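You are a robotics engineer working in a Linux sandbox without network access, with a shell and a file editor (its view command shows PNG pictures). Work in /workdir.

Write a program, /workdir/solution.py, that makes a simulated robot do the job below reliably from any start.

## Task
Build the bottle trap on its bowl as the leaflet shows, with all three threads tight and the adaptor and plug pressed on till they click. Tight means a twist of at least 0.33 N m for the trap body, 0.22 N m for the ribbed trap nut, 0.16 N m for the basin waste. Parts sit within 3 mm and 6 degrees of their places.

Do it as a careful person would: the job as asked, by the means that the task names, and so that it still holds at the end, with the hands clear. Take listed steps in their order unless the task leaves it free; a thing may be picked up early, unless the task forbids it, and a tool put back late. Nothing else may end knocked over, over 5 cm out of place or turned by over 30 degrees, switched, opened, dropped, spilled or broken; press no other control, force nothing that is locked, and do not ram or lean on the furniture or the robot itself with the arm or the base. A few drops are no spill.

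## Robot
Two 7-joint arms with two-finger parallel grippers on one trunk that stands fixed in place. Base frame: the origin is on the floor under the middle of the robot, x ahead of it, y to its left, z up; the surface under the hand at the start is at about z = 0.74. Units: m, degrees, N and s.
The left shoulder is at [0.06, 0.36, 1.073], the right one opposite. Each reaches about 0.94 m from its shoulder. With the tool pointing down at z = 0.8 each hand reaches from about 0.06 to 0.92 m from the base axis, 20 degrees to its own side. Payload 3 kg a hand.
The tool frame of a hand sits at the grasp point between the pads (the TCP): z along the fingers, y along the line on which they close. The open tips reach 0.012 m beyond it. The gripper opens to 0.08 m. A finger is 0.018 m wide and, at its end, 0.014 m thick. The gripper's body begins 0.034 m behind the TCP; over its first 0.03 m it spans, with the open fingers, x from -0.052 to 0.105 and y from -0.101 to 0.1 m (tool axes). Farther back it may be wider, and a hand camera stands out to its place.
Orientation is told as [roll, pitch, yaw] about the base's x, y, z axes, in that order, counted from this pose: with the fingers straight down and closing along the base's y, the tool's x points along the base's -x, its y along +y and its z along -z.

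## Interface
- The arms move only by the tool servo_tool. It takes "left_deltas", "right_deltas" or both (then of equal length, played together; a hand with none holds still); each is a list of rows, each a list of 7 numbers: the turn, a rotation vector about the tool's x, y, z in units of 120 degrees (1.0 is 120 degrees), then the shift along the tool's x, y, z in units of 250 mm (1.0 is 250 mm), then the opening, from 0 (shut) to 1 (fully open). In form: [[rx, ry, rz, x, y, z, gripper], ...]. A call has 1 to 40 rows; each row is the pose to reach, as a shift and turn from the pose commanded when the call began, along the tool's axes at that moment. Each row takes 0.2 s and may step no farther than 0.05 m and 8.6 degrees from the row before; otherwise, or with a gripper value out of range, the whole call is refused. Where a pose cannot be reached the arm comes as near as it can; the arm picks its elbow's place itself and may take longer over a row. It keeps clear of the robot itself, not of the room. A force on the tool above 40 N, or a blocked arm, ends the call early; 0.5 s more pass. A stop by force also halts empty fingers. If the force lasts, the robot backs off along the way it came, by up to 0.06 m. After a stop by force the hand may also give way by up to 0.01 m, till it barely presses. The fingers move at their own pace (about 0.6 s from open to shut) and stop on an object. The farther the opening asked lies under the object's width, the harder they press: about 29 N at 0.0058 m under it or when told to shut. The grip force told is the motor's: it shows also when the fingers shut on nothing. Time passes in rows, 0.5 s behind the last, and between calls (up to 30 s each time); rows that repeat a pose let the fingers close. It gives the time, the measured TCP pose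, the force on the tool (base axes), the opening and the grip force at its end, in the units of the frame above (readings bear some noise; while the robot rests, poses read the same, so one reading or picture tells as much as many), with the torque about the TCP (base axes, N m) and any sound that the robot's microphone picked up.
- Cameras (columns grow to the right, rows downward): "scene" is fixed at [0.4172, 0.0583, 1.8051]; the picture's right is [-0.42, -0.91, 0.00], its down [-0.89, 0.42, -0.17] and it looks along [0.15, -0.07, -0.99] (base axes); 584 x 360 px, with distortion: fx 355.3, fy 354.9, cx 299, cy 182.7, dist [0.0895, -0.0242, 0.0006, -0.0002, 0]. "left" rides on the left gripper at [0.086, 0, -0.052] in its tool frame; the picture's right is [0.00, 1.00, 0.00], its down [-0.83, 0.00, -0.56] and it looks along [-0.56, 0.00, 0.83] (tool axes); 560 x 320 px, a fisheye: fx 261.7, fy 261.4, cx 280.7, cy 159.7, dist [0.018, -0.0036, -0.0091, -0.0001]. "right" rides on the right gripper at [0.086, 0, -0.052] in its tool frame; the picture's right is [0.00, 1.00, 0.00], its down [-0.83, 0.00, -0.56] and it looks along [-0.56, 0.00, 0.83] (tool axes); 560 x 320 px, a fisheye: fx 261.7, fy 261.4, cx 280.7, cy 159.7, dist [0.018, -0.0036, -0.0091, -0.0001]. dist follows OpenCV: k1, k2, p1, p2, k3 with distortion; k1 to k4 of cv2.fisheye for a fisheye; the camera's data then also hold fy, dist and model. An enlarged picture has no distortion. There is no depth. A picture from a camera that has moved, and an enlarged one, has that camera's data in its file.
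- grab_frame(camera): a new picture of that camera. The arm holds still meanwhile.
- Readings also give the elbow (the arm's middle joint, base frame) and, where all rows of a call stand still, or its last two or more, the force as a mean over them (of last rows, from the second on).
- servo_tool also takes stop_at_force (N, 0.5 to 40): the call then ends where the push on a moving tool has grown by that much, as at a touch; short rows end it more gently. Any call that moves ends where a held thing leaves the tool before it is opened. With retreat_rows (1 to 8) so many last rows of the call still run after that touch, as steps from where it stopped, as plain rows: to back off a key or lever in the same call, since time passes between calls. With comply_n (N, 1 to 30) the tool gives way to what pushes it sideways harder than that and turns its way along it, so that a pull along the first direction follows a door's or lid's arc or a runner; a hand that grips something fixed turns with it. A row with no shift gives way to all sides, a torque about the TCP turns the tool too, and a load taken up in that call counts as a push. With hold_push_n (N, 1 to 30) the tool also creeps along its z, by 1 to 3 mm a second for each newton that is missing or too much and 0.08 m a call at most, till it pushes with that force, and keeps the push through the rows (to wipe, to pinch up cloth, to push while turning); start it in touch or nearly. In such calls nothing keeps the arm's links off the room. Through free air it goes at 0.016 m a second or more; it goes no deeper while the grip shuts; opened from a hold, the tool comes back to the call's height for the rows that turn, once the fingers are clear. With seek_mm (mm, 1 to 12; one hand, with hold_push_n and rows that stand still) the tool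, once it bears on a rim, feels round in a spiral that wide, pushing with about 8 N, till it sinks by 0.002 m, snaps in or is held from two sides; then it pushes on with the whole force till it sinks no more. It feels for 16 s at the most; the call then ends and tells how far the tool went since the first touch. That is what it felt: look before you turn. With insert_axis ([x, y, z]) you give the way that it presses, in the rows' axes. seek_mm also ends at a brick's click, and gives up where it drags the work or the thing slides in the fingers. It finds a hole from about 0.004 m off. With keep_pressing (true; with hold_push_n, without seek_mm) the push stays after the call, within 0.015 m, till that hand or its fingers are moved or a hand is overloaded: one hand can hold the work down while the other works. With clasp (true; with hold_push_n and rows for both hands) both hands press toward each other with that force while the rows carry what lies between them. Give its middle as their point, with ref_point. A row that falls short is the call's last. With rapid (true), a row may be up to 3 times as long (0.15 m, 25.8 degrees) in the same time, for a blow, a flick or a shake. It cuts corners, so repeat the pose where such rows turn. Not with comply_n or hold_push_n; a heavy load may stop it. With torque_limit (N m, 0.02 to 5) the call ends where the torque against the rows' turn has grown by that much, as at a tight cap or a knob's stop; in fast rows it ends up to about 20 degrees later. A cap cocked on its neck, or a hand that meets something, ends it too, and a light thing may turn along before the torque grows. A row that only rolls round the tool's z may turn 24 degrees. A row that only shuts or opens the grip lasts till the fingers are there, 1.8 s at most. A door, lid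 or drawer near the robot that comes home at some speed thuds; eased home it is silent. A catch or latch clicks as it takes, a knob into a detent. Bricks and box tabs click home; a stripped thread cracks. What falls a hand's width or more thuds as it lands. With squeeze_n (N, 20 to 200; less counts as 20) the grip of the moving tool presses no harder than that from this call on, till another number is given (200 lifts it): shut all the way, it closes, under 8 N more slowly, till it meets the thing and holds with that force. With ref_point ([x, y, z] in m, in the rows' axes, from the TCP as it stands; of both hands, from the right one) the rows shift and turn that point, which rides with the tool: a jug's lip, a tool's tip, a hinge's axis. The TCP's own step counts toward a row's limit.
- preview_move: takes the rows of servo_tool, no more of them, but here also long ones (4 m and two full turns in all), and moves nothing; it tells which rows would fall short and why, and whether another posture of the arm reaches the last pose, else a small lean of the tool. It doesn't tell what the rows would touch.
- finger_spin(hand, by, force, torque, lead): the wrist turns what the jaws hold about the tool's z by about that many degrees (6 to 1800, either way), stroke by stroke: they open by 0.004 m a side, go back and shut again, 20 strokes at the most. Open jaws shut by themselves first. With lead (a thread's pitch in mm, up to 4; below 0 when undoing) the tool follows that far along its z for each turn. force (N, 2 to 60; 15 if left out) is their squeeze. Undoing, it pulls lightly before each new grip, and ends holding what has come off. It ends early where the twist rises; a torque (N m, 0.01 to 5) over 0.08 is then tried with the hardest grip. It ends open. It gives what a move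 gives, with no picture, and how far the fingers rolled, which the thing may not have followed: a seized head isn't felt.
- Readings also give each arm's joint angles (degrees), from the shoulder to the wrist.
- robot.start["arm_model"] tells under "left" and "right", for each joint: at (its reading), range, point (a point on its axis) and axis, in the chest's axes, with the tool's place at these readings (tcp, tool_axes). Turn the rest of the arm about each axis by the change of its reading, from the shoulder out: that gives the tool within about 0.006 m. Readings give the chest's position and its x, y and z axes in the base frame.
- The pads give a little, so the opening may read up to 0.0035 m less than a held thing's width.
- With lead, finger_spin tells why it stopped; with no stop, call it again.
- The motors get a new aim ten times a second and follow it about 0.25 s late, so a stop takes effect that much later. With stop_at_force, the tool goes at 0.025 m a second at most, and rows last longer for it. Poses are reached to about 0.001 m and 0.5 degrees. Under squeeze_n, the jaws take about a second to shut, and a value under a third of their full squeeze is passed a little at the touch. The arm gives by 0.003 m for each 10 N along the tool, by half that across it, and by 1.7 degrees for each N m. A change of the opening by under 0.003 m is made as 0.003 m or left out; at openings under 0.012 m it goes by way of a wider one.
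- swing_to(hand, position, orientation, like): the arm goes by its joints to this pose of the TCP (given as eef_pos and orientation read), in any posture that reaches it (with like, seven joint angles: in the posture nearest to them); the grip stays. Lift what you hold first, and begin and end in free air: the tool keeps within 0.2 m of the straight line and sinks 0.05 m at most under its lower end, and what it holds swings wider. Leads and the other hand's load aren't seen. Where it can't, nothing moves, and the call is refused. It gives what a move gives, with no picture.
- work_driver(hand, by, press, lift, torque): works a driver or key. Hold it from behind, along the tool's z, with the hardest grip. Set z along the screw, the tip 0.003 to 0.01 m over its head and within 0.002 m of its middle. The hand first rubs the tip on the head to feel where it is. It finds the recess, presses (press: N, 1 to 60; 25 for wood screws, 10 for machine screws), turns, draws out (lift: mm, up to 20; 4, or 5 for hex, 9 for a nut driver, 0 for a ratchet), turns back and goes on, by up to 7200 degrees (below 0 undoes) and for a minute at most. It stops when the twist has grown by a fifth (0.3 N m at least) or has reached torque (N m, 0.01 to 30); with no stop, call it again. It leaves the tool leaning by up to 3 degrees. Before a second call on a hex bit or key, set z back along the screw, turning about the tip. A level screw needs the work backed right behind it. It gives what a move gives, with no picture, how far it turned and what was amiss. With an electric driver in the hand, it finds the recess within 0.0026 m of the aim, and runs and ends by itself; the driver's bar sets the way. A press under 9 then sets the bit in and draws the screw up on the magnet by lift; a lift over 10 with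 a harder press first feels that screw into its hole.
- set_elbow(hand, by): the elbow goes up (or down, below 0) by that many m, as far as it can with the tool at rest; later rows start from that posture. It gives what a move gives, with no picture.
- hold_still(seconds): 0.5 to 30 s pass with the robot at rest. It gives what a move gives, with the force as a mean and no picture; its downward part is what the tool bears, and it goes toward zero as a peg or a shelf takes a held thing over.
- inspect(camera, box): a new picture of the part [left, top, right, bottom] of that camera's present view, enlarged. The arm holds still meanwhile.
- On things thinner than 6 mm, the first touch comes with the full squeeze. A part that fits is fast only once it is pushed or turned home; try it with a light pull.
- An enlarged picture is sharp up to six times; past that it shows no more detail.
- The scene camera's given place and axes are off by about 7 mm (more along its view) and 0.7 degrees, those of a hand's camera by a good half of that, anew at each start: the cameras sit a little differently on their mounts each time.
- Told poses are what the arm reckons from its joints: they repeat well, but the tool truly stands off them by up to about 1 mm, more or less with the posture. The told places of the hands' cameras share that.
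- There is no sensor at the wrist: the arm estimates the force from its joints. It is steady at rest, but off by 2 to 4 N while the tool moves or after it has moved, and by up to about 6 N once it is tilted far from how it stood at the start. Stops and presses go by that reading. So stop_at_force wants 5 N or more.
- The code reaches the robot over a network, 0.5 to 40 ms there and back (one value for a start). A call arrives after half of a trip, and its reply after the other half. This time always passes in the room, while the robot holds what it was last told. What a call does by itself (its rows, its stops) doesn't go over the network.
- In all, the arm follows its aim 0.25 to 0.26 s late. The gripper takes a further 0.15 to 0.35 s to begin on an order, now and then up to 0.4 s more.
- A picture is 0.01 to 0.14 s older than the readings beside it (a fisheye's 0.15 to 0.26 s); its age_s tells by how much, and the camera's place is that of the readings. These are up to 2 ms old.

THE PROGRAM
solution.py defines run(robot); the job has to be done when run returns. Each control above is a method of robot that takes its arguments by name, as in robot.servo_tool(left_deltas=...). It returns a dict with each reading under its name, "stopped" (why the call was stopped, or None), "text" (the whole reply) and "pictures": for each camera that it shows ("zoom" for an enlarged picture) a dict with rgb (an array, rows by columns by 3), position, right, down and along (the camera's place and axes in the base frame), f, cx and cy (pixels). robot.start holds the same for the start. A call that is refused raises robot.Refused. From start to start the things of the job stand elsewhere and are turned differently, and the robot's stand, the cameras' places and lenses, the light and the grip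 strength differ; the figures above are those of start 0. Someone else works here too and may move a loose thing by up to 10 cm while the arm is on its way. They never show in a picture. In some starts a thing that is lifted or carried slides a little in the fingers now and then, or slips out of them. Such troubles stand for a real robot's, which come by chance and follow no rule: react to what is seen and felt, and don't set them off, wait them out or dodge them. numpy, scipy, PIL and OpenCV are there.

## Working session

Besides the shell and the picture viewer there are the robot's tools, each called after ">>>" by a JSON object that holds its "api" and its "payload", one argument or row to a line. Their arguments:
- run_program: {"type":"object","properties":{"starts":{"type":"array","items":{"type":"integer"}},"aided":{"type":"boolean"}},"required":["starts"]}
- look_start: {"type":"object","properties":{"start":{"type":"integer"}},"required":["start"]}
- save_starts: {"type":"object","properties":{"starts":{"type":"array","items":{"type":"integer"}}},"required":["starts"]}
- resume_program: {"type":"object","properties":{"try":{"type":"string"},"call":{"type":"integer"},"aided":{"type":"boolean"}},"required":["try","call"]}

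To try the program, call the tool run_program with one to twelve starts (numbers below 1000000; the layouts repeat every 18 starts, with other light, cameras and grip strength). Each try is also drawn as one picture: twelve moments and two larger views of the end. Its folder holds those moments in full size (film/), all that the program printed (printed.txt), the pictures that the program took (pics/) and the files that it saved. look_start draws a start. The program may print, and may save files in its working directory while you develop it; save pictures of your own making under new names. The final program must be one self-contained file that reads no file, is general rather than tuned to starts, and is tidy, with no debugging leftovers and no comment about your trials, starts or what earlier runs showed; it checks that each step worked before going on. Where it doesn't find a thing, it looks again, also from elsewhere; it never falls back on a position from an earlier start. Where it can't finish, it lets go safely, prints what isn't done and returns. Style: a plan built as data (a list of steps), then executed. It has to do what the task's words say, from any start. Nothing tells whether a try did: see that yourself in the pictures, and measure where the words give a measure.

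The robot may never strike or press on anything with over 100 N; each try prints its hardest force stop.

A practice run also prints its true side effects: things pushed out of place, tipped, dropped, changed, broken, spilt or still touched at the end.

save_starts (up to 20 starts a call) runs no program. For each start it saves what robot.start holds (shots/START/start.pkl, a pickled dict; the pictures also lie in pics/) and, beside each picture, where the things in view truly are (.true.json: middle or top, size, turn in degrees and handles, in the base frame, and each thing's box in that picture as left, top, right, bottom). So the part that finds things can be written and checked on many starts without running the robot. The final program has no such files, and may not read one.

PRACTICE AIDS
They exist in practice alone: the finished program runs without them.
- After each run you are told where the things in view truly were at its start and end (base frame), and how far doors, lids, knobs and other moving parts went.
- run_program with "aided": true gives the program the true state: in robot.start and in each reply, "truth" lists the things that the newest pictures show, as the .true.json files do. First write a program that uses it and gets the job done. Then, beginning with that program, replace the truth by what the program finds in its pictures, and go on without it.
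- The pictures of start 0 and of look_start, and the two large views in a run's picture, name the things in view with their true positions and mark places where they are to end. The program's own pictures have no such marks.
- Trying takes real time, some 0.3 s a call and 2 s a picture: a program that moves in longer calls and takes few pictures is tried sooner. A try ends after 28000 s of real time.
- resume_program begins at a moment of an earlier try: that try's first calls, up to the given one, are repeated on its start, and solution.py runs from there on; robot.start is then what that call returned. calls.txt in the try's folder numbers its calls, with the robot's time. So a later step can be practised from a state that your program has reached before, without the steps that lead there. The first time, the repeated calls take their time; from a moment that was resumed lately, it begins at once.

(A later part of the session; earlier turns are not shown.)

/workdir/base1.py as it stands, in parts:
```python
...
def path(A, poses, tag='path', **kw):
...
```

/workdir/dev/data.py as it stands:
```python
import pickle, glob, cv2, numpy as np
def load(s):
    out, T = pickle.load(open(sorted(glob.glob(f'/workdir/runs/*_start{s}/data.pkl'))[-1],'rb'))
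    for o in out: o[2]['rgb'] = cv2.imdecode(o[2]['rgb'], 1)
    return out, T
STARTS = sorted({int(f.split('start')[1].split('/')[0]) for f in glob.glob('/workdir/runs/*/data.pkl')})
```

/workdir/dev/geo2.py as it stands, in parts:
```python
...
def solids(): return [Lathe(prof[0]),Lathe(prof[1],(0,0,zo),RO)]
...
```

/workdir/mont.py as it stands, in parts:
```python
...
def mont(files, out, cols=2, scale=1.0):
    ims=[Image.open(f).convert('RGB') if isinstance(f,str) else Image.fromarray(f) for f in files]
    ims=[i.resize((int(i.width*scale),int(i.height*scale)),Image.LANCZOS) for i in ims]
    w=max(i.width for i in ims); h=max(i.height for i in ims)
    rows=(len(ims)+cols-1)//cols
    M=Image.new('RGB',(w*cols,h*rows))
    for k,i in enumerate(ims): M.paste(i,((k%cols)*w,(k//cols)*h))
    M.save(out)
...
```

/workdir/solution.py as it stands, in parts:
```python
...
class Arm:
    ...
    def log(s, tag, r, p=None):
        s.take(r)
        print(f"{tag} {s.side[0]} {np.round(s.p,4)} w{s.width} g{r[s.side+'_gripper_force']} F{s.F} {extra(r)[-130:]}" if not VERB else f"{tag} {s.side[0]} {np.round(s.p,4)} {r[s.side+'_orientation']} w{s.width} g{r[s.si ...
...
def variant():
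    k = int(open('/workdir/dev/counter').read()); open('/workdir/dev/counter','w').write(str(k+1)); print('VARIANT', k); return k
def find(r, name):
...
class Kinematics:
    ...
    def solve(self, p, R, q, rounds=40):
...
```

```bash
cd /workdir; ls src view pics | head -40; cat mont.py; cat last.sh; python3 - <<'E'
import sys; sys.path.insert(0,'dev')
from data import *
o,T=load(109)
for x in o: print(x[0],x[1],x[2]['rgb'].shape,round(x[2]['f'],1), end=' | ')
print()
print({k:v for k,v in o[0][2].items() if k!='rgb'})
print({k:v for k,v in o[2][2].items() if k!='rgb'})
for k,v in T.items(): print(k, v)
import pickle
s=pickle.load(open('shots/0/start.pkl','rb'))
print(s.keys()); print({k:v for k,v in s['pictures']['scene'].items() if k!='rgb'})
E
```

```text
pics:

src:

view:
a.png
b.png
c.png
import sys, numpy as np
from PIL import Image
def mont(files, out, cols=2, scale=1.0):
    ims=[Image.open(f).convert('RGB') if isinstance(f,str) else Image.fromarray(f) for f in files]
    ims=[i.resize((int(i.width*scale),int(i.height*scale)),Image.LANCZOS) for i in ims]
    w=max(i.width for i in ims); h=max(i.height for i in ims)
    rows=(len(ims)+cols-1)//cols
    M=Image.new('RGB',(w*cols,h*rows))
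    for k,i in enumerate(ims): M.paste(i,((k%cols)*w,(k//cols)*h))
    M.save(out)
if __name__=='__main__':
    mont(sys.argv[4:], sys.argv[1], int(sys.argv[2]), float(sys.argv[3]))
d=$(ls -d /workdir/runs/* | tail -1); cols=${1:-4}; sc=${2:-0.7}; from=${3:-1}; n=${4:-100}
python3 /workdir/mont.py /workdir/view/a.png $cols $sc $(ls $d/pics/*zoom.png | tail -n +$from | head -$n); echo $d
wide left (320, 560, 3) 261.7 | wide right (320, 560, 3) 261.7 | tile left (560, 560, 3) 624.0 | tile left (560, 560, 3) 624.0 | tile left (560, 560, 3) 624.0 | tile left (560, 560, 3) 624.0 | tile left (560, 560, 3) 624.0 | cal left (560, 560, 3) 1014.5 | cal left (560, 560, 3) 863.1 | cal left (560, 560, 3) 873.1 | cal left (560, 560, 3) 1359.2 | cal left (560, 560, 3) 896.7 | cal left (560, 560, 3) 1372.4 | bowl seal left (560, 560, 3) 967.5 | bowl seal left (560, 560, 3) 975.0 | inlet pipe left (560, 560, 3) 728.7 | inlet pipe left (560, 560, 3) 728.7 | slip ring left (560, 560, 3) 1148.8 | slip ring left (560, 560, 3) 1139.5 | basin waste left (560, 560, 3) 954.4 | basin waste left (560, 560, 3) 952.8 | click plug left (560, 560, 3) 1005.4 | click plug left (560, 560, 3) 996.5 | tile right (560, 560, 3) 624.0 | tile right (560, 560, 3) 624.0 | tile right (560, 560, 3) 624.0 | tile right (560, 560, 3) 624.0 | tile right (560, 560, 3) 624.0 | cal right (560, 560, 3) 1015.4 | cal right (560, 560, 3) 871.1 | cal right (560, 560, 3) 865.8 | cal right (560, 560, 3) 1359.2 | cal right (560, 560, 3) 898.9 | cal right (560, 560, 3) 1370.7 | dip tube right (560, 560, 3) 1046.4 | dip tube right (560, 560, 3) 1038.8 | cone seal right (560, 560, 3) 1139.5 | cone seal right (560, 560, 3) 1139.5 | trap body right (560, 560, 3) 755.6 | trap body right (560, 560, 3) 751.1 | ribbed trap nut right (560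, 560, 3) 1038.8 | ribbed trap nut right (560, 560, 3) 1046.4 | waste adaptor right (560, 560, 3) 1038.8 | waste adaptor right (560, 560, 3) 1038.8 | 
{'position': array([0.363 , 0.2503, 1.202 ]), 'right': array([-1.0e-04,  1.0e+00, -1.5e-03]), 'down': array([0.8263, 0.0009, 0.5632]), 'along': array([ 0.5632, -0.0012, -0.8263]), 'f': 261.7, 'cx': 280.7, 'cy': 159.7, 'fy': 261.4, 'dist': array([ 0.018 , -0.0036, -0.0091, -0.0001]), 'model': 'fisheye', 'age_s': 0.239}
{'position': array([0.3928, 0.2313, 1.1071]), 'right': array([-0.5011,  0.8653, -0.0027]), 'down': array([0.7127, 0.4145, 0.5659]), 'along': array([ 0.4908,  0.2817, -0.8245]), 'f': 624.0, 'cx': 281.8, 'cy': 278.9, 'age_s': 0.236}
bowl seal {'name': 'bowl seal', 'centre': [0.523, 0.2, 0.763], 'size': [0.055, 0.055, 0.004], 'yaw': -90.0, 'tilt': 0, 'foot_top_z': [0.761, 0.765]}
dip tube {'name': 'dip tube', 'centre': [0.492, -0.069, 0.776], 'size': [0.046, 0.046, 0.048], 'yaw': -79.0, 'tilt': 0, 'foot_top_z': [0.752, 0.8]}
inlet pipe {'name': 'inlet pipe', 'centre': [0.572, 0.093, 0.796], 'size': [0.03, 0.032, 0.088], 'yaw': -134.0, 'tilt': 0, 'foot_top_z': [0.752, 0.84]}
cone seal {'name': 'cone seal', 'centre': [0.523, -0.2, 0.763], 'size': [0.039, 0.039, 0.005], 'yaw': -90.0, 'tilt': 0, 'foot_top_z': [0.761, 0.766]}
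slip ring {'name': 'slip ring', 'centre': [0.693, 0.1, 0.763], 'size': [0.039, 0.039, 0.004], 'yaw': -90.0, 'tilt': 0, 'foot_top_z': [0.761, 0.765]}
trap body {'name': 'trap body', 'centre': [0.704, -0.328, 0.778], 'size': [0.084, 0.056, 0.076], 'yaw': 29.0, 'tilt': 92, 'foot_top_z': [0.742, 0.813]}
ribbed trap nut {'name': 'ribbed trap nut', 'centre': [0.6, -0.152, 0.762], 'size': [0.048, 0.048, 0.02], 'yaw': -174.0, 'tilt': 0, 'foot_top_z': [0.752, 0.772]}
waste adaptor {'name': 'waste adaptor', 'centre': [0.453, -0.276, 0.77], 'size': [0.048, 0.048, 0.036], 'yaw': 93.0, 'tilt': 0, 'foot_top_z': [0.752, 0.788]}
basin waste {'name': 'basin waste', 'centre': [0.653, 0.178, 0.776], 'size': [0.057, 0.057, 0.048], 'yaw': 174.0, 'tilt': 0, 'foot_top_z': [0.752, 0.8]}
click plug {'name': 'click plug', 'centre': [0.563, 0.393, 0.757], 'size': [0.052, 0.052, 0.034], 'yaw': -34.0, 'tilt': 0, 'foot_top_z': [0.74, 0.774]}
trap bowl {'name': 'trap bowl', 'centre': [0.633, -0.05, 0.778], 'size': [0.053, 0.053, 0.052], 'yaw': -90.0, 'tilt': 0, 'foot_top_z': [0.752, 0.804]}
bottle trap board {'name': 'bottle trap board', 'centre': [0.598, -0.05, 0.759], 'size': [0.86, 0.296, 0.039], 'yaw': -90.0, 'tilt': 0, 'foot_top_z': [0.74, 0.779]}
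bottle trap leaflet {'name': 'bottle trap leaflet', 'centre': [0.881, -0.017, 0.873], 'size': [0.42, 0.193, 0.265], 'yaw': -91.0, 'tilt': 0, 'foot_top_z': [0.74, 1.005]}
setting grid {'name': 'setting grid', 'centre': [0.557, -0.05, 0.559], 'size': [0.284, 0.214, 0.015], 'yaw': -90.0, 'tilt': 0, 'foot_top_z': [0.552, 0.567]}
mosaic border board {'name': 'mosaic border board', 'centre': [0.557, -0.05, 0.55], 'size': [0.86, 0.296, 0.02], 'yaw': -90.0, 'tilt': 0, 'foot_top_z': [0.54, 0.56]}
cream and green tile {'name': 'cream and green tile', 'centre': [0.445, -0.25, 0.557], 'size': [0.048, 0.048, 0.01], 'yaw': 180.0, 'tilt': 0, 'foot_top_z': [0.552, 0.562]}
white and blue tile {'name': 'white and blue tile', 'centre': [0.445, 0.15, 0.557], 'size': [0.048, 0.048, 0.01], 'yaw': 180.0, 'tilt': 0, 'foot_top_z': [0.552, 0.562]}
plain blue tile {'name': 'plain blue tile', 'centre': [0.523, -0.25, 0.557], 'size': [0.048, 0.048, 0.01], 'yaw': 92.0, 'tilt': 0, 'foot_top_z': [0.552, 0.562]}
plain yellow tile {'name': 'plain yellow tile', 'centre': [0.445, -0.33, 0.557], 'size': [0.048, 0.048, 0.01], 'yaw': 1.0, 'tilt': 0, 'foot_top_z': [0.552, 0.562]}
dict_keys(['stopped', 'text', 'clock', 'left_eef_pos', 'left_orientation', 'left_contact_force', 'left_torque', 'left_width', 'left_gripper_force', 'left_joint angles', 'left_elbow', 'right_eef_pos', 'right_orientation', 'right_contact_force', 'right_torque', 'right_width', 'right_gripper_force', 'right_joint angles', 'right_elbow', 'chest position', 'chest axes', 'pictures', 'arm_model'])
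{'position': array([0.4172, 0.0583, 1.8051]), 'right': array([-0.4236, -0.9059,  0.    ]), 'down': array([-0.8932,  0.4177, -0.1667]), 'along': array([ 0.151 , -0.0706, -0.986 ]), 'f': 355.3, 'cx': 299.0, 'cy': 182.7, 'fy': 354.9, 'dist': array([ 0.0895, -0.0242,  0.0006, -0.0002,  0.    ]), 'model': 'radial', 'age_s': 0.02}
```

View /workdir/start0/pics/000_scene.png

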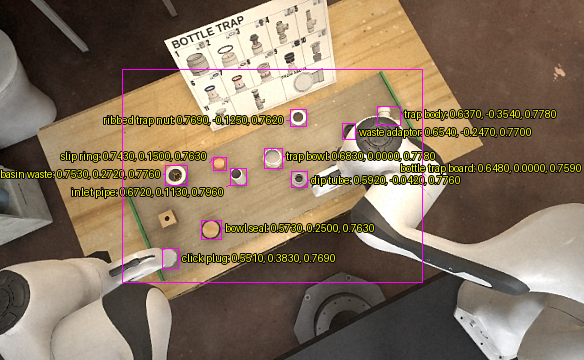

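```bash
cd /workdir; python3 - <<'E'
import sys; sys.path.insert(0,'dev')
from data import *
from mont import mont
ims=[]
for s in (109,112,116):
    o,T=load(s)
    ims+=[x[2]['rgb'] for x in o if x[0]=='wide']
mont(ims,'view/a.png',2,1.2)
o,T=load(112)
mont([x[2]['rgb'] for x in o if x[0] not in('wide','tile','cal')],'view/b.png',5,.6)
E
```

```text
(no output)
```

View /workdir/view/a.png

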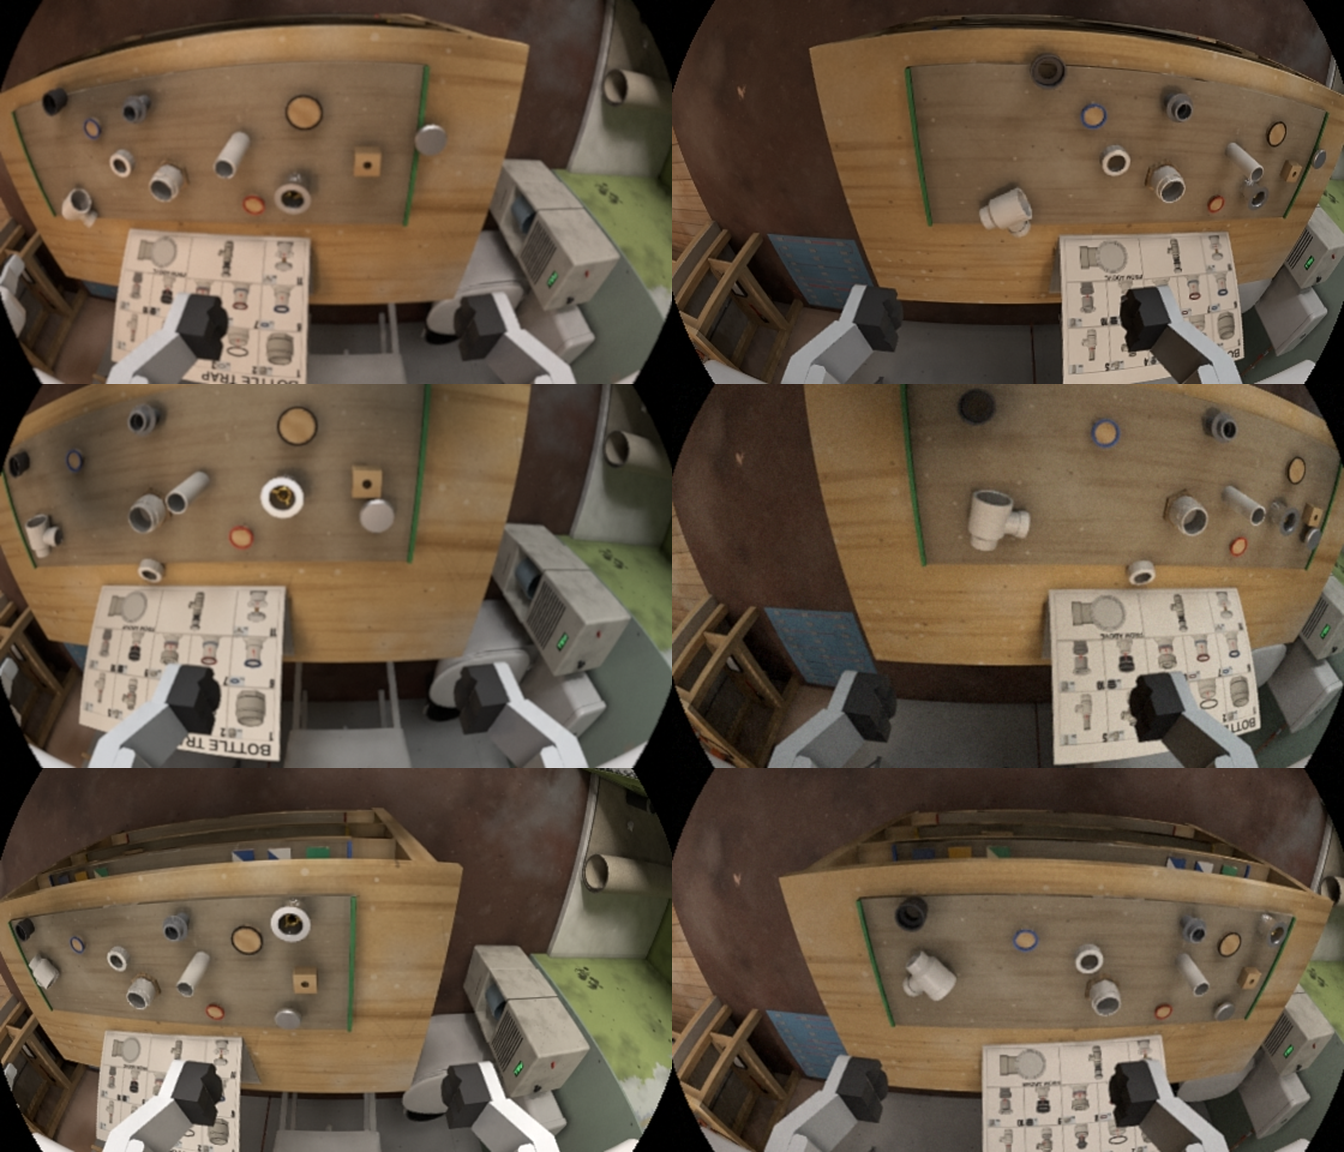

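View /workdir/view/b.png

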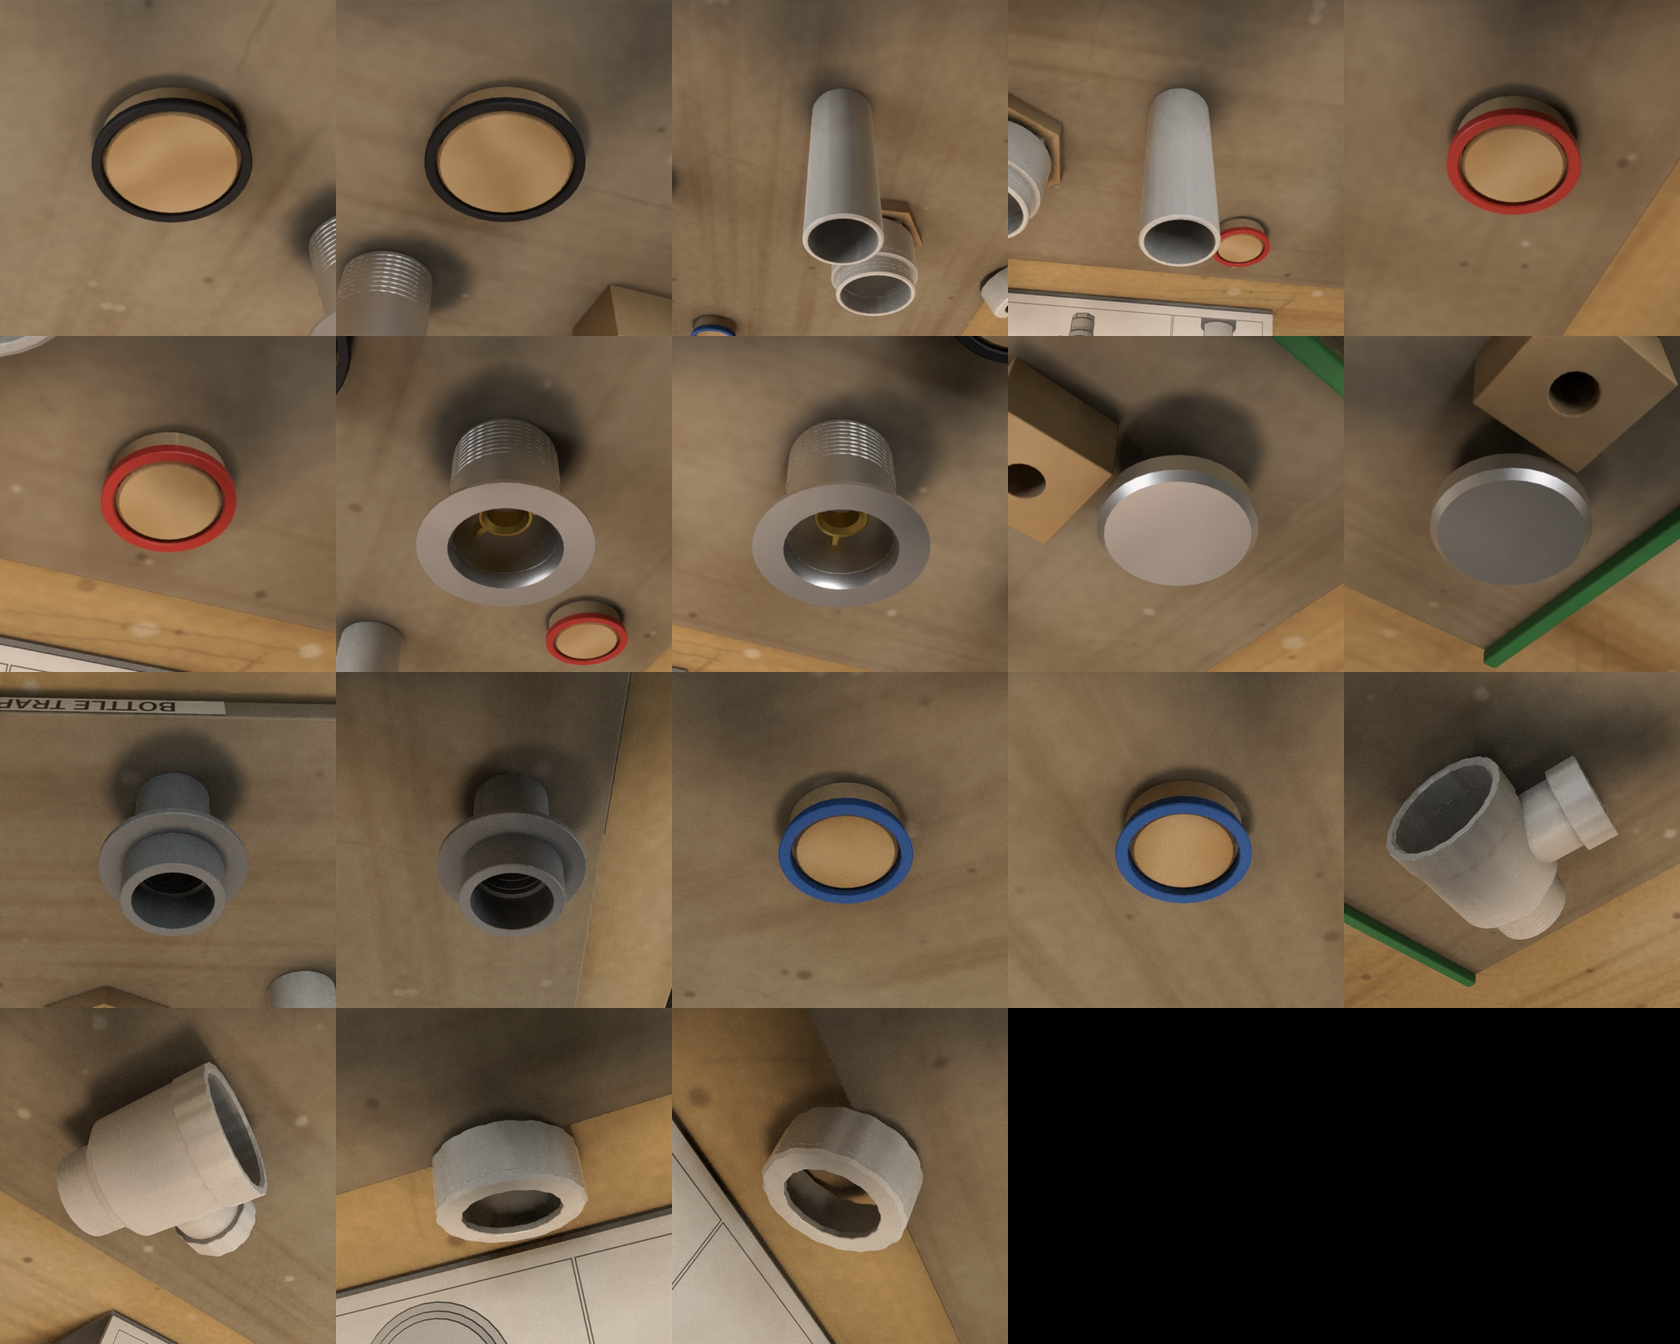

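```bash
cd /workdir
cat > src/a_geometry.py <<'E'
import cv2
import numpy as np
from dataclasses import dataclass
from scipy.ndimage import maximum_filter
from scipy.spatial.transform import Rotation

# ---------------------------------------------------------------- poses (4 x 4, metres)

MM = 0.001
UP = np.array([0.0, 0.0, 1.0])


def shift(*offset):
    pose = np.eye(4)
    pose[:3, 3] = offset
    return pose


def turn(axis, degrees):
    pose = np.eye(4)
    pose[:3, :3] = Rotation.from_euler(axis, degrees, degrees=True).as_matrix()
    return pose


def twist(six):
    """The pose made of a shift and a rotation vector."""
    pose = shift(*six[:3])
    pose[:3, :3] = Rotation.from_rotvec(six[3:]).as_matrix()
    return pose


def untwist(pose):
    return np.r_[pose[:3, 3], Rotation.from_matrix(pose[:3, :3]).as_rotvec()]


def inverse(pose):
    return np.linalg.inv(pose)


def apply(pose, points):
    return points @ pose[:3, :3].T + pose[:3, 3]


def moved_to(pose, position):
    pose = pose.copy()
    pose[:3, 3] = position
    return pose


def raised(pose, height):
    return shift(0, 0, height) @ pose


def length(vectors):
    return np.linalg.norm(vectors, axis=-1)


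def unit(vectors):
    return vectors / np.maximum(length(vectors), 1e-12)[..., None]


def tilt(pose):
    """Degrees between a pose's z axis and the vertical."""
    return np.degrees(np.arccos(np.clip(pose[2, 2], -1, 1)))


def lattice(*axes):
    return np.stack(np.meshgrid(*axes, indexing="ij"), -1).reshape(-1, len(axes))


def span(start, end, step):
    """Evenly spread values or points from start to end, no farther apart than step."""
    return np.linspace(start, end, 1 + int(np.ceil(np.linalg.norm(np.subtract(end, start)) / step)))


# ---------------------------------------------------------------- shapes (given in mm)

class Lathe:
    """A solid of revolution, from the corners (radius, height) of its cross-section."""
    GRAIN = 0.1 * MM

    def __init__(self, *section, place=np.eye(4)):
        self.section, self.place = np.array(section) * MM, place
        self.sides = list(zip(self.section, np.roll(self.section, -1, 0)))
        cut = np.zeros((1000, 400), np.uint8)
        cv2.fillPoly(cut, [np.int32(np.round(self.section / self.GRAIN)) + (0, 20)], 1)
        self.core = cv2.erode(cut, np.ones((5, 5))) > 0
        rings = np.vstack([span(a, b, 3 * MM) for a, b in self.sides])
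        self.skin = apply(place, np.vstack([self.circle(r, z)[0] for r, z in rings]))
        self.rims = [self.circle(r, z) for r, z in self.section if r > 0]

    @staticmethod
    def circle(radius, height):
        count = 1 + int(2 * np.pi * radius / (2.5 * MM))
        angle = 2 * np.pi * np.arange(count) / count
        cos, sin = np.cos(angle), np.sin(angle)
        return np.c_[radius * cos, radius * sin, np.full(count, height)], np.c_[-sin, cos, 0 * cos]

    def contains(self, points):
        x, y, z = (apply(inverse(self.place), points) / self.GRAIN).T
        return self.core[np.clip(z + 20.5, 0, 999).astype(int), np.minimum(np.hypot(x, y) + 0.5, 399).astype(int)].T

    def lines(self, eye):
        """Points and directions of the rims and of the outline as seen from eye."""
        x, y, z = apply(inverse(self.place), eye)
        lines = list(self.rims)
        for (r0, z0), (r1, z1) in self.sides:
            if z1 - z0 > 3 * MM:
                cosine = (r0 + (z - z0) * (r1 - r0) / (z1 - z0)) / max(np.hypot(x, y), MM)
                for angle in np.arctan2(y, x) + np.arccos([cosine] if abs(cosine) < 1 else []) * [[1], [-1]]:
                    for cos, sin in zip(np.cos(angle), np.sin(angle)):
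                        lines.append(segment([r0 * cos, r0 * sin, z0], [r1 * cos, r1 * sin, z1], 2 * MM))
        points, directions = map(np.vstack, zip(*lines))
        return apply(self.place, points), directions @ self.place[:3, :3].T


class Box:
    """A block between two corners."""

    def __init__(self, low, high, place=np.eye(4)):
        self.low, self.high, self.place = np.array(low) * MM, np.array(high) * MM, place
        corners = lattice(*zip(self.low, self.high))
        step = max(3 * MM, length(self.high - self.low) / 60)
        edges = [segment(a, b, step) for a in corners for b in corners if (b > a).sum() == (b != a).sum() == 1]
        self.edges = [np.vstack(part) for part in zip(*edges)]
        points = lattice(*(span(a, b, 4 * MM) for a, b in zip(self.low, self.high)))
        self.skin = apply(place, points[((points == self.low) | (points == self.high)).any(1)])

    def contains(self, points):
        points = apply(inverse(self.place), points)
        return ((points > self.low + 0.2 * MM) & (points < self.high - 0.2 * MM)).all(-1)

    def lines(self, eye):
        return apply(self.place, self.edges[0]), self.edges[1] @ self.place[:3, :3].T


def segment(start, end, step):
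    points = span(start, end, step)
    return (points[1:] + points[:-1]) / 2, unit(np.diff(points, axis=0))


class Shape:
    """A rigid thing made of solids. Its origin is the middle of its foot."""
    RAY = np.cumsum(np.geomspace(0.4, 3.5, 60)) * MM

    def __init__(self, *solids):
        self.solids = solids
        self.skin = np.vstack([solid.skin for solid in solids])
        self.height = solids[0].skin[:, 2].max()
        self.middle = UP * self.height / 2
        self.radius = length(self.skin - self.middle).max()
        self.round = len(solids) == 1
        self.sketches = {}

    def hides(self, points, eye):
        """Which points this shape covers from eye."""
        rays = unit(eye - points)
        begin = np.maximum(((self.middle - points) * rays).sum(1) - self.radius, 0)
        probes = points[:, None] + rays[:, None] * (begin[:, None] + self.RAY)[..., None]
        return np.any([solid.contains(probes).any(1) for solid in self.solids], axis=0)

    def edges(self, eye):
        points, directions = map(np.vstack, zip(*(solid.lines(eye) for solid in self.solids)))
        seen = ~self.hides(points, eye)
        return points[seen], directions[seen]

    def sketch(self, eye):
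        """A thinned set of edges, shared between similar views."""
        x, y, z = eye - self.middle
        bearing = np.degrees(np.arctan2(y, x))
        key = (0 if self.round else 10 * round(bearing / 10), 4 * round(np.degrees(np.arctan2(np.hypot(x, y), z)) / 4),
               2 ** (round(2 * np.log2(length(eye - self.middle))) / 2))
        if key not in self.sketches:
            edges = self.edges(self.middle + (turn("z", key[0]) @ turn("y", key[1]))[:3, 2] * key[2])
            self.sketches[key] = [part[::1 + len(part) // 130] for part in edges]
        return [apply(turn("z", bearing if self.round else 0), part) for part in self.sketches[key]]
E
cat > src/c_vision.py <<'E'
# ---------------------------------------------------------------- seeing

class Picture:
    """A hand camera's picture, kept as distances to the nearest edge of each direction."""
    DIRECTIONS = 12

    def __init__(self, data, camera):
        self.camera, self.rgb = camera, data["rgb"]
        self.told = np.eye(4)
        self.told[:3] = np.c_[data["right"], data["down"], data["along"], data["position"]]
        self.focus, self.centre, self.fisheye = data["f"], np.array([data["cx"], data["cy"]]), data.get("dist")
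        self.size = np.array(self.rgb.shape[1::-1])
        light = cv2.GaussianBlur(np.log(self.rgb + np.float32(35)), (0, 0), 1.2 if self.fisheye is None else 0.8)
        dx, dy = (cv2.Sobel(light, -1, *order).sum(2) for order in ((1, 0), (0, 1)))
        colour = light[..., 0] - light[..., 2]
        cx, cy = (2 * cv2.Sobel(colour, -1, *order) for order in ((1, 0), (0, 1)))
        tinted = np.hypot(cx, cy) > np.hypot(dx, dy)
        dx, dy = np.where(tinted, cx, dx), np.where(tinted, cy, dy)
        floor = max(LOW, KN * np.percentile(np.hypot(dx, dy), 30))
        edge = cv2.Canny(np.int16(1000 * dx), np.int16(1000 * dy), 1000 * floor, 1000 * HI * floor, L2gradient=True) > 0
        direction = np.arctan2(dy, dx) / np.pi * self.DIRECTIONS
        self.distance = np.full((self.DIRECTIONS, *edge.shape), 255, np.uint8)
        for k, layer in enumerate(self.distance):
            alike = edge & (np.abs((direction - k + self.DIRECTIONS / 2) % self.DIRECTIONS - self.DIRECTIONS / 2) < 1.2)
            layer[1:-1, 1:-1] = np.minimum(4 * cv2.distanceTransform(np.uint8(~alike), cv2.DIST_L2, 3), 255)[1:-1, 1:-1]

    @property
    def pose(self):
        return self.told @ twist(self.camera.error)

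    def project(self, points):
        local = apply(inverse(self.pose), points)
        flat, depth = local[..., :2], local[..., 2:]
        if self.fisheye is None:
            return flat / np.maximum(depth, MM) * self.focus + self.centre
        angle = np.arctan2(length(flat)[..., None], depth)
        return unit(flat) * angle * np.polyval([*self.fisheye[::-1], 1], angle ** 2) * self.focus + self.centre

    def shows(self, pixels, margin=2):
        return ((pixels > margin) & (pixels < self.size - 1 - margin)).all(-1)

    def scale(self, point):
        """Pixels to a metre at that point."""
        return self.focus / length(point - self.pose[:3, 3])

    def normals(self, points, directions):
        along = unit(self.project(points + 0.1 * MM * directions) - self.project(points))
        return along[:, ::-1] * (1, -1)

    def gap(self, pixels, normals):
        """Pixels from these places to the nearest edge that runs across these normals."""
        layer = np.round(np.arctan2(normals[..., 1], normals[..., 0]) / np.pi * self.DIRECTIONS).astype(int)
        u, v = (np.clip(pixels[..., k] + 0.5, 0, self.size[k] - 1).astype(int) for k in (0, 1))
        return self.distance[layer % self.DIRECTIONS, v, u] / np.float32(4)

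    def likeness(self, shape, pose, offsets, slack):
        """For each offset of the pose, the share of the shape's edges that the picture has too."""
        points, directions = shape.sketch(apply(inverse(pose), self.pose[:3, 3]))
        points, directions = apply(pose, points), directions @ pose[:3, :3].T
        gaps = self.gap(self.project(points + offsets[:, None]), self.normals(points, directions))
        return np.maximum(0, 1 - gaps / (1 + slack * self.scale(pose[:3, 3]))).mean(1)

    def pairs(self, shape, pose, covers, reach):
        """The shape's edge points in view, their normals, and the nearest edge pixel across each."""
        eye = self.pose[:3, 3]
        points, directions = shape.edges(apply(inverse(pose), eye))
        points, directions = apply(pose, points), directions @ pose[:3, :3].T
        seen = self.shows(self.project(points))
        for other, place in covers:
            seen[seen] = ~other.hides(apply(inverse(place), points[seen]), apply(inverse(place), eye))
        points, normals = points[seen], self.normals(points[seen], directions[seen])
        steps = np.arange(0, 1.5 + reach * self.scale(pose[:3, 3]), 0.5)
        probes = np.round(self.project(points)[:, None] + normals[:, None] * np.c_[steps, -steps].reshape(-1, 1))
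        hits = self.gap(probes, normals[:, None]) == 0
        return points, normals, probes[np.arange(len(points)), hits.argmax(1)], hits.any(1)


@dataclass
class Camera:
    """How far a hand camera sits from its told place, as a twist in its own axes."""
    error: np.ndarray


def fit(shape, pose, pictures, doubt, covers=(), reaches=(3, 2, 1.2, 0.8), camera=None):
    """Move the shape till its edges lie on those of the pictures; gives the pose and the share that does.

    doubt tells how far the pose may be off along and about the base's axes (mm, degrees).
    With camera, the error of that camera's mount is found along with the pose."""
    first = pose
    loose = np.r_[np.multiply(doubt, [MM] * 3 + [np.pi / 180] * 3), [3 * MM, 3 * MM, 8 * MM, 0.012, 0.012, 0.012]]
    free = 12 if camera else 6
    change, share = np.zeros(12), 0.0
    for reach in np.multiply(reaches, MM):
        middle = apply(pose, shape.middle)
        slopes, misses, count = [], [], 0
        for picture in pictures:
            points, normals, targets, matched = picture.pairs(shape, pose, covers, reach)
            count += len(points)
            points, normals, targets = points[matched], normals[matched], targets[matched]
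            pixels, scale, eye = picture.project(points), picture.scale(middle), picture.pose
            pull = np.stack([((picture.project(points + 1e-5 * axis) - pixels) * normals).sum(1)
                             for axis in np.eye(3)], 1) / (1e-5 * scale)
            mount = np.c_[pull @ eye[:3, :3], np.cross(points - eye[:3, 3], pull) @ eye[:3, :3]]
            slopes.append(np.c_[pull, np.cross(points - middle, pull), -mount][:, :free])
            misses.append(((targets - pixels) * normals).sum(1) / scale)
        slopes, misses = np.vstack(slopes), np.concatenate(misses)
        if len(misses) < 20:
            return first, 0.0
        if camera:
            change[6:] = camera.error
        step = np.zeros(free)
        for _ in range(5):
            weights = 1 / (1 + ((misses - slopes @ step) / (0.4 * reach)) ** 2) ** 2 / (1.5 * MM) ** 2
            step = np.linalg.solve(slopes.T * weights @ slopes + np.diag(loose[:free] ** -2),
                                   slopes.T @ (weights * misses) - change[:free] / loose[:free] ** 2)
        change[:6] += step[:6]
        pose = shift(*middle) @ twist(step[:6]) @ shift(*-middle) @ pose
        if camera:
            camera.error = camera.error + step[6:]
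        share = (np.abs(misses - slopes @ step) < 0.8 * reach).sum() / count
    return pose, share
E
cat > src/b_parts.py <<'E'
# ---------------------------------------------------------------- the kit

SHAPES = {
    "bowl": Shape(Lathe((0, 11), (26.7, 11), (26.7, 39.3), (23.6, 39.3), (23.6, 51.5), (21, 51.5), (21, 14), (0, 14))),
    "seal": Shape(Lathe((23.7, 0.5), (27.7, 0.5), (27.7, 3.5), (23.7, 3.5))),
    "dip": Shape(Lathe((10.8, 0), (13, 0), (13, 32), (23.2, 32), (23.2, 33.8), (15.9, 33.8), (15.9, 47.5), (12.4, 47.5), (12.4, 34), (10.8, 34))),
    "body": Shape(Lathe((25.5, 0), (28.2, 0), (28.2, 14.3), (27.3, 14.3), (27.3, 52), (19.8, 60), (19.8, 75.7), (17, 75.7), (17, 59), (25.5, 50)),
                  Lathe((14, 22), (16, 22), (16, 42), (19, 42), (19, 56), (16, 56), (16, 44), (14, 44), place=shift(0, 0, 0.035) @ turn("y", 90))),
    "pipe": Shape(Lathe((13.9, 0), (16, 0), (16, 87.3), (13.9, 87.3))),
    "cone": Shape(Lathe((16.2, 0), (18.6, 0), (19.8, 4.8), (16.2, 4.8))),
    "slip": Shape(Lathe((16.2, 0), (19.9, 0), (19.9, 3.5), (16.2, 3.5))),
    "nut": Shape(Lathe((20.5, 0), (24.2, 0), (24.2, 19.5), (16.2, 19.5), (16.2, 17), (20.5, 17))),
    "adaptor": Shape(Lathe((16.2, 0), (20.5, 0), (20.5, 22), (24.2, 22), (24.2, 35.5), (20, 35.5), (20, 22), (13.1, 22), (13.1, 18), (16.2, 18))),
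    "waste": Shape(Lathe((17.6, 0), (20.1, 0), (20.1, 45.8), (28.8, 45.8), (28.8, 47.4), (18.9, 47.4), (17.6, 44))),
    "plug": Shape(Lathe((0, 0), (6.1, 0), (6.1, 23.2), (26, 23.2), (26, 30.2), (23.5, 32.8), (0, 32.8))),
}
E
cat > dev/env.py <<'E'
import sys, glob, time
sys.path[:0]=['/workdir','/workdir/dev']
from mont import mont
from data import load, STARTS
LOW, KN, HI = .12, 3.0, 1.6
for f in sorted(glob.glob('/workdir/src/[a-c]_*.py')): exec(compile(open(f).read(), f, 'exec'))
np.set_printoptions(suppress=True, linewidth=200, precision=2)
TRUE = dict(bowl='trap bowl', seal='bowl seal', dip='dip tube', body='trap body', pipe='inlet pipe', cone='cone seal', slip='slip ring', nut='ribbed trap nut', adaptor='waste adaptor', waste='basin waste', plug='click plug')
def edges_img(p):
    im = p.rgb.copy(); im[p.distance.min(0)==0] = (0,255,255); return im
def overlay(p, items, s=1, edges=False):
    im = cv2.resize(edges_img(p) if edges else p.rgb, None, fx=s, fy=s, interpolation=cv2.INTER_CUBIC)
    for shape, pose in items:
        P,_ = shape.edges(apply(inverse(pose), p.pose[:3,3]))
        for u in p.project(apply(pose,P)):
            if np.abs(u).max()<5000: cv2.circle(im, tuple(np.round(((u+.5)*s-.5)*8).astype(int)), 8, (255,0,255), -1, cv2.LINE_AA, 3)
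    return im
E
cat > dev/t1.py <<'E'
exec(open('/workdir/dev/env.py').read())
ims=[]
for s in (109,112,115,116):
    o,T=load(s); cam=Camera(np.zeros(6))
    for tag,k in (('tile',3),('basin waste',0),('waste adaptor',0),('trap body',0)):
        x=[x for x in o if x[0]==tag][k]; t=time.time(); p=Picture(x[2],cam); ims.append(edges_img(p))
print(time.time()-t)
mont(ims,'/workdir/view/a.png',4,.8)
E
python3 dev/t1.py
```

```text
Traceback (most recent call last):
  File "/workdir/dev/t1.py", line 6, in <module>
    x=[x for x in o if x[0]==tag][k]; t=time.time(); p=Picture(x[2],cam); ims.append(edges_img(p))
      ~~~~~~~~~~~~~~~~~~~~~~~~~~~^^^
IndexError: list index out of range
```

View /workdir/view/a.png

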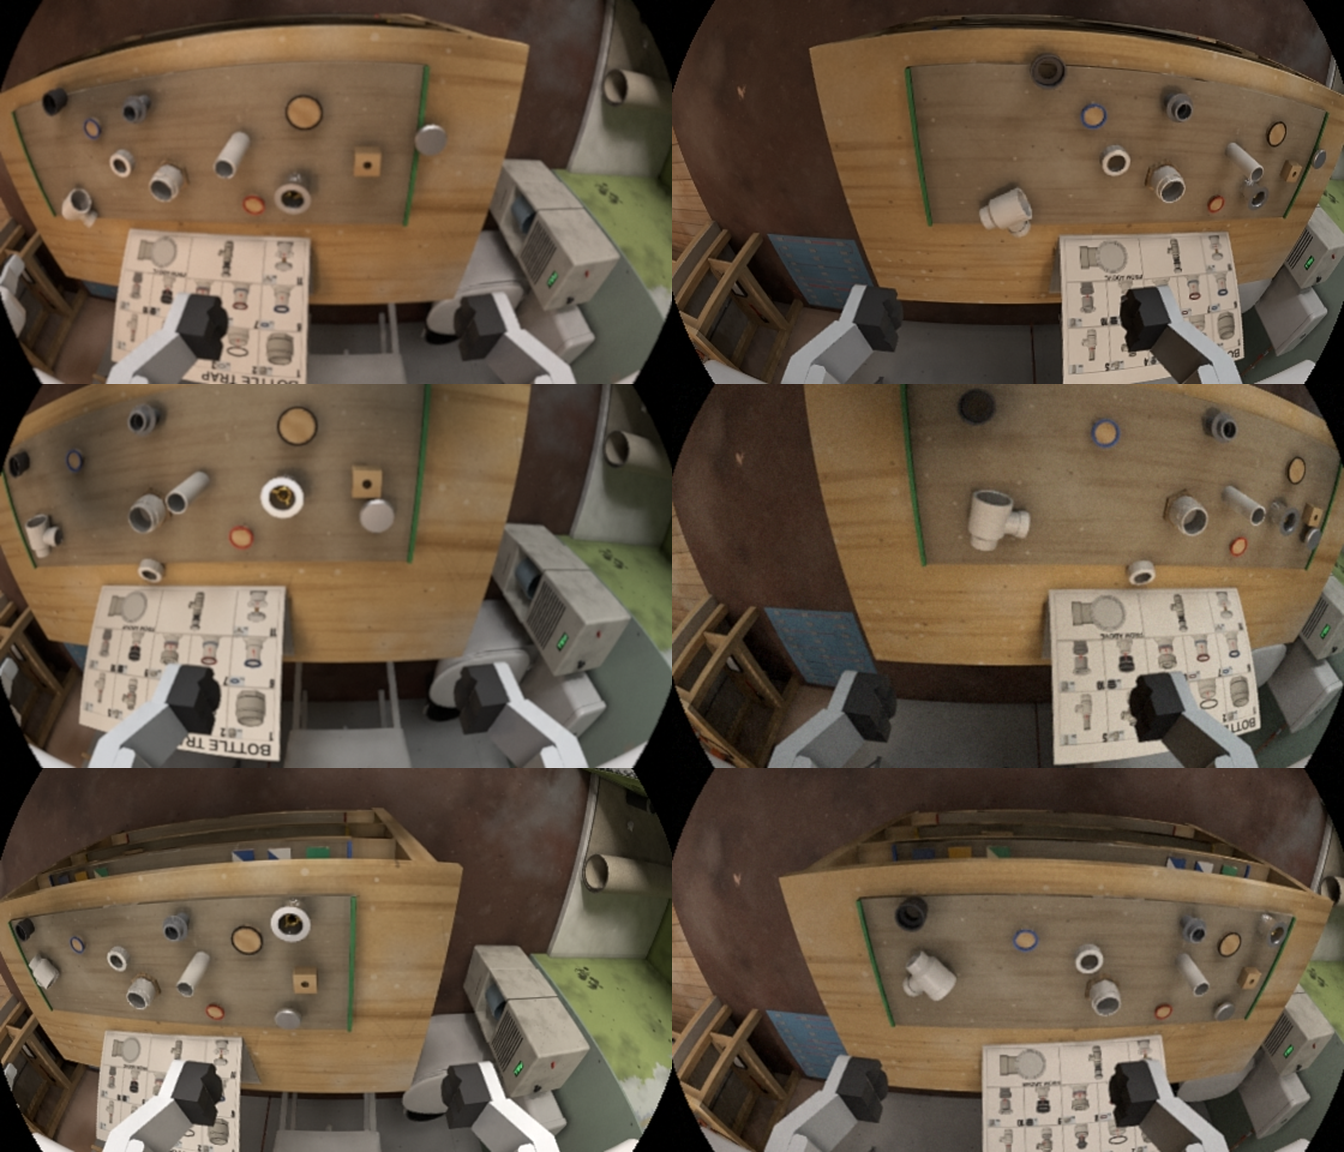

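```bash
cd /workdir; sed -i 's/x=\[x for x in o if x\[0\]==tag\]\[k\]/x=([x for x in o if x[0]==tag] or [x for x in o if x[0]=="cal"])[k]/' dev/t1.py; python3 dev/t1.py && python3 -c "
from PIL import Image; print(Image.open('view/a.png').size)"
```

```text
0.07395172119140625
(1792, 1792)
```

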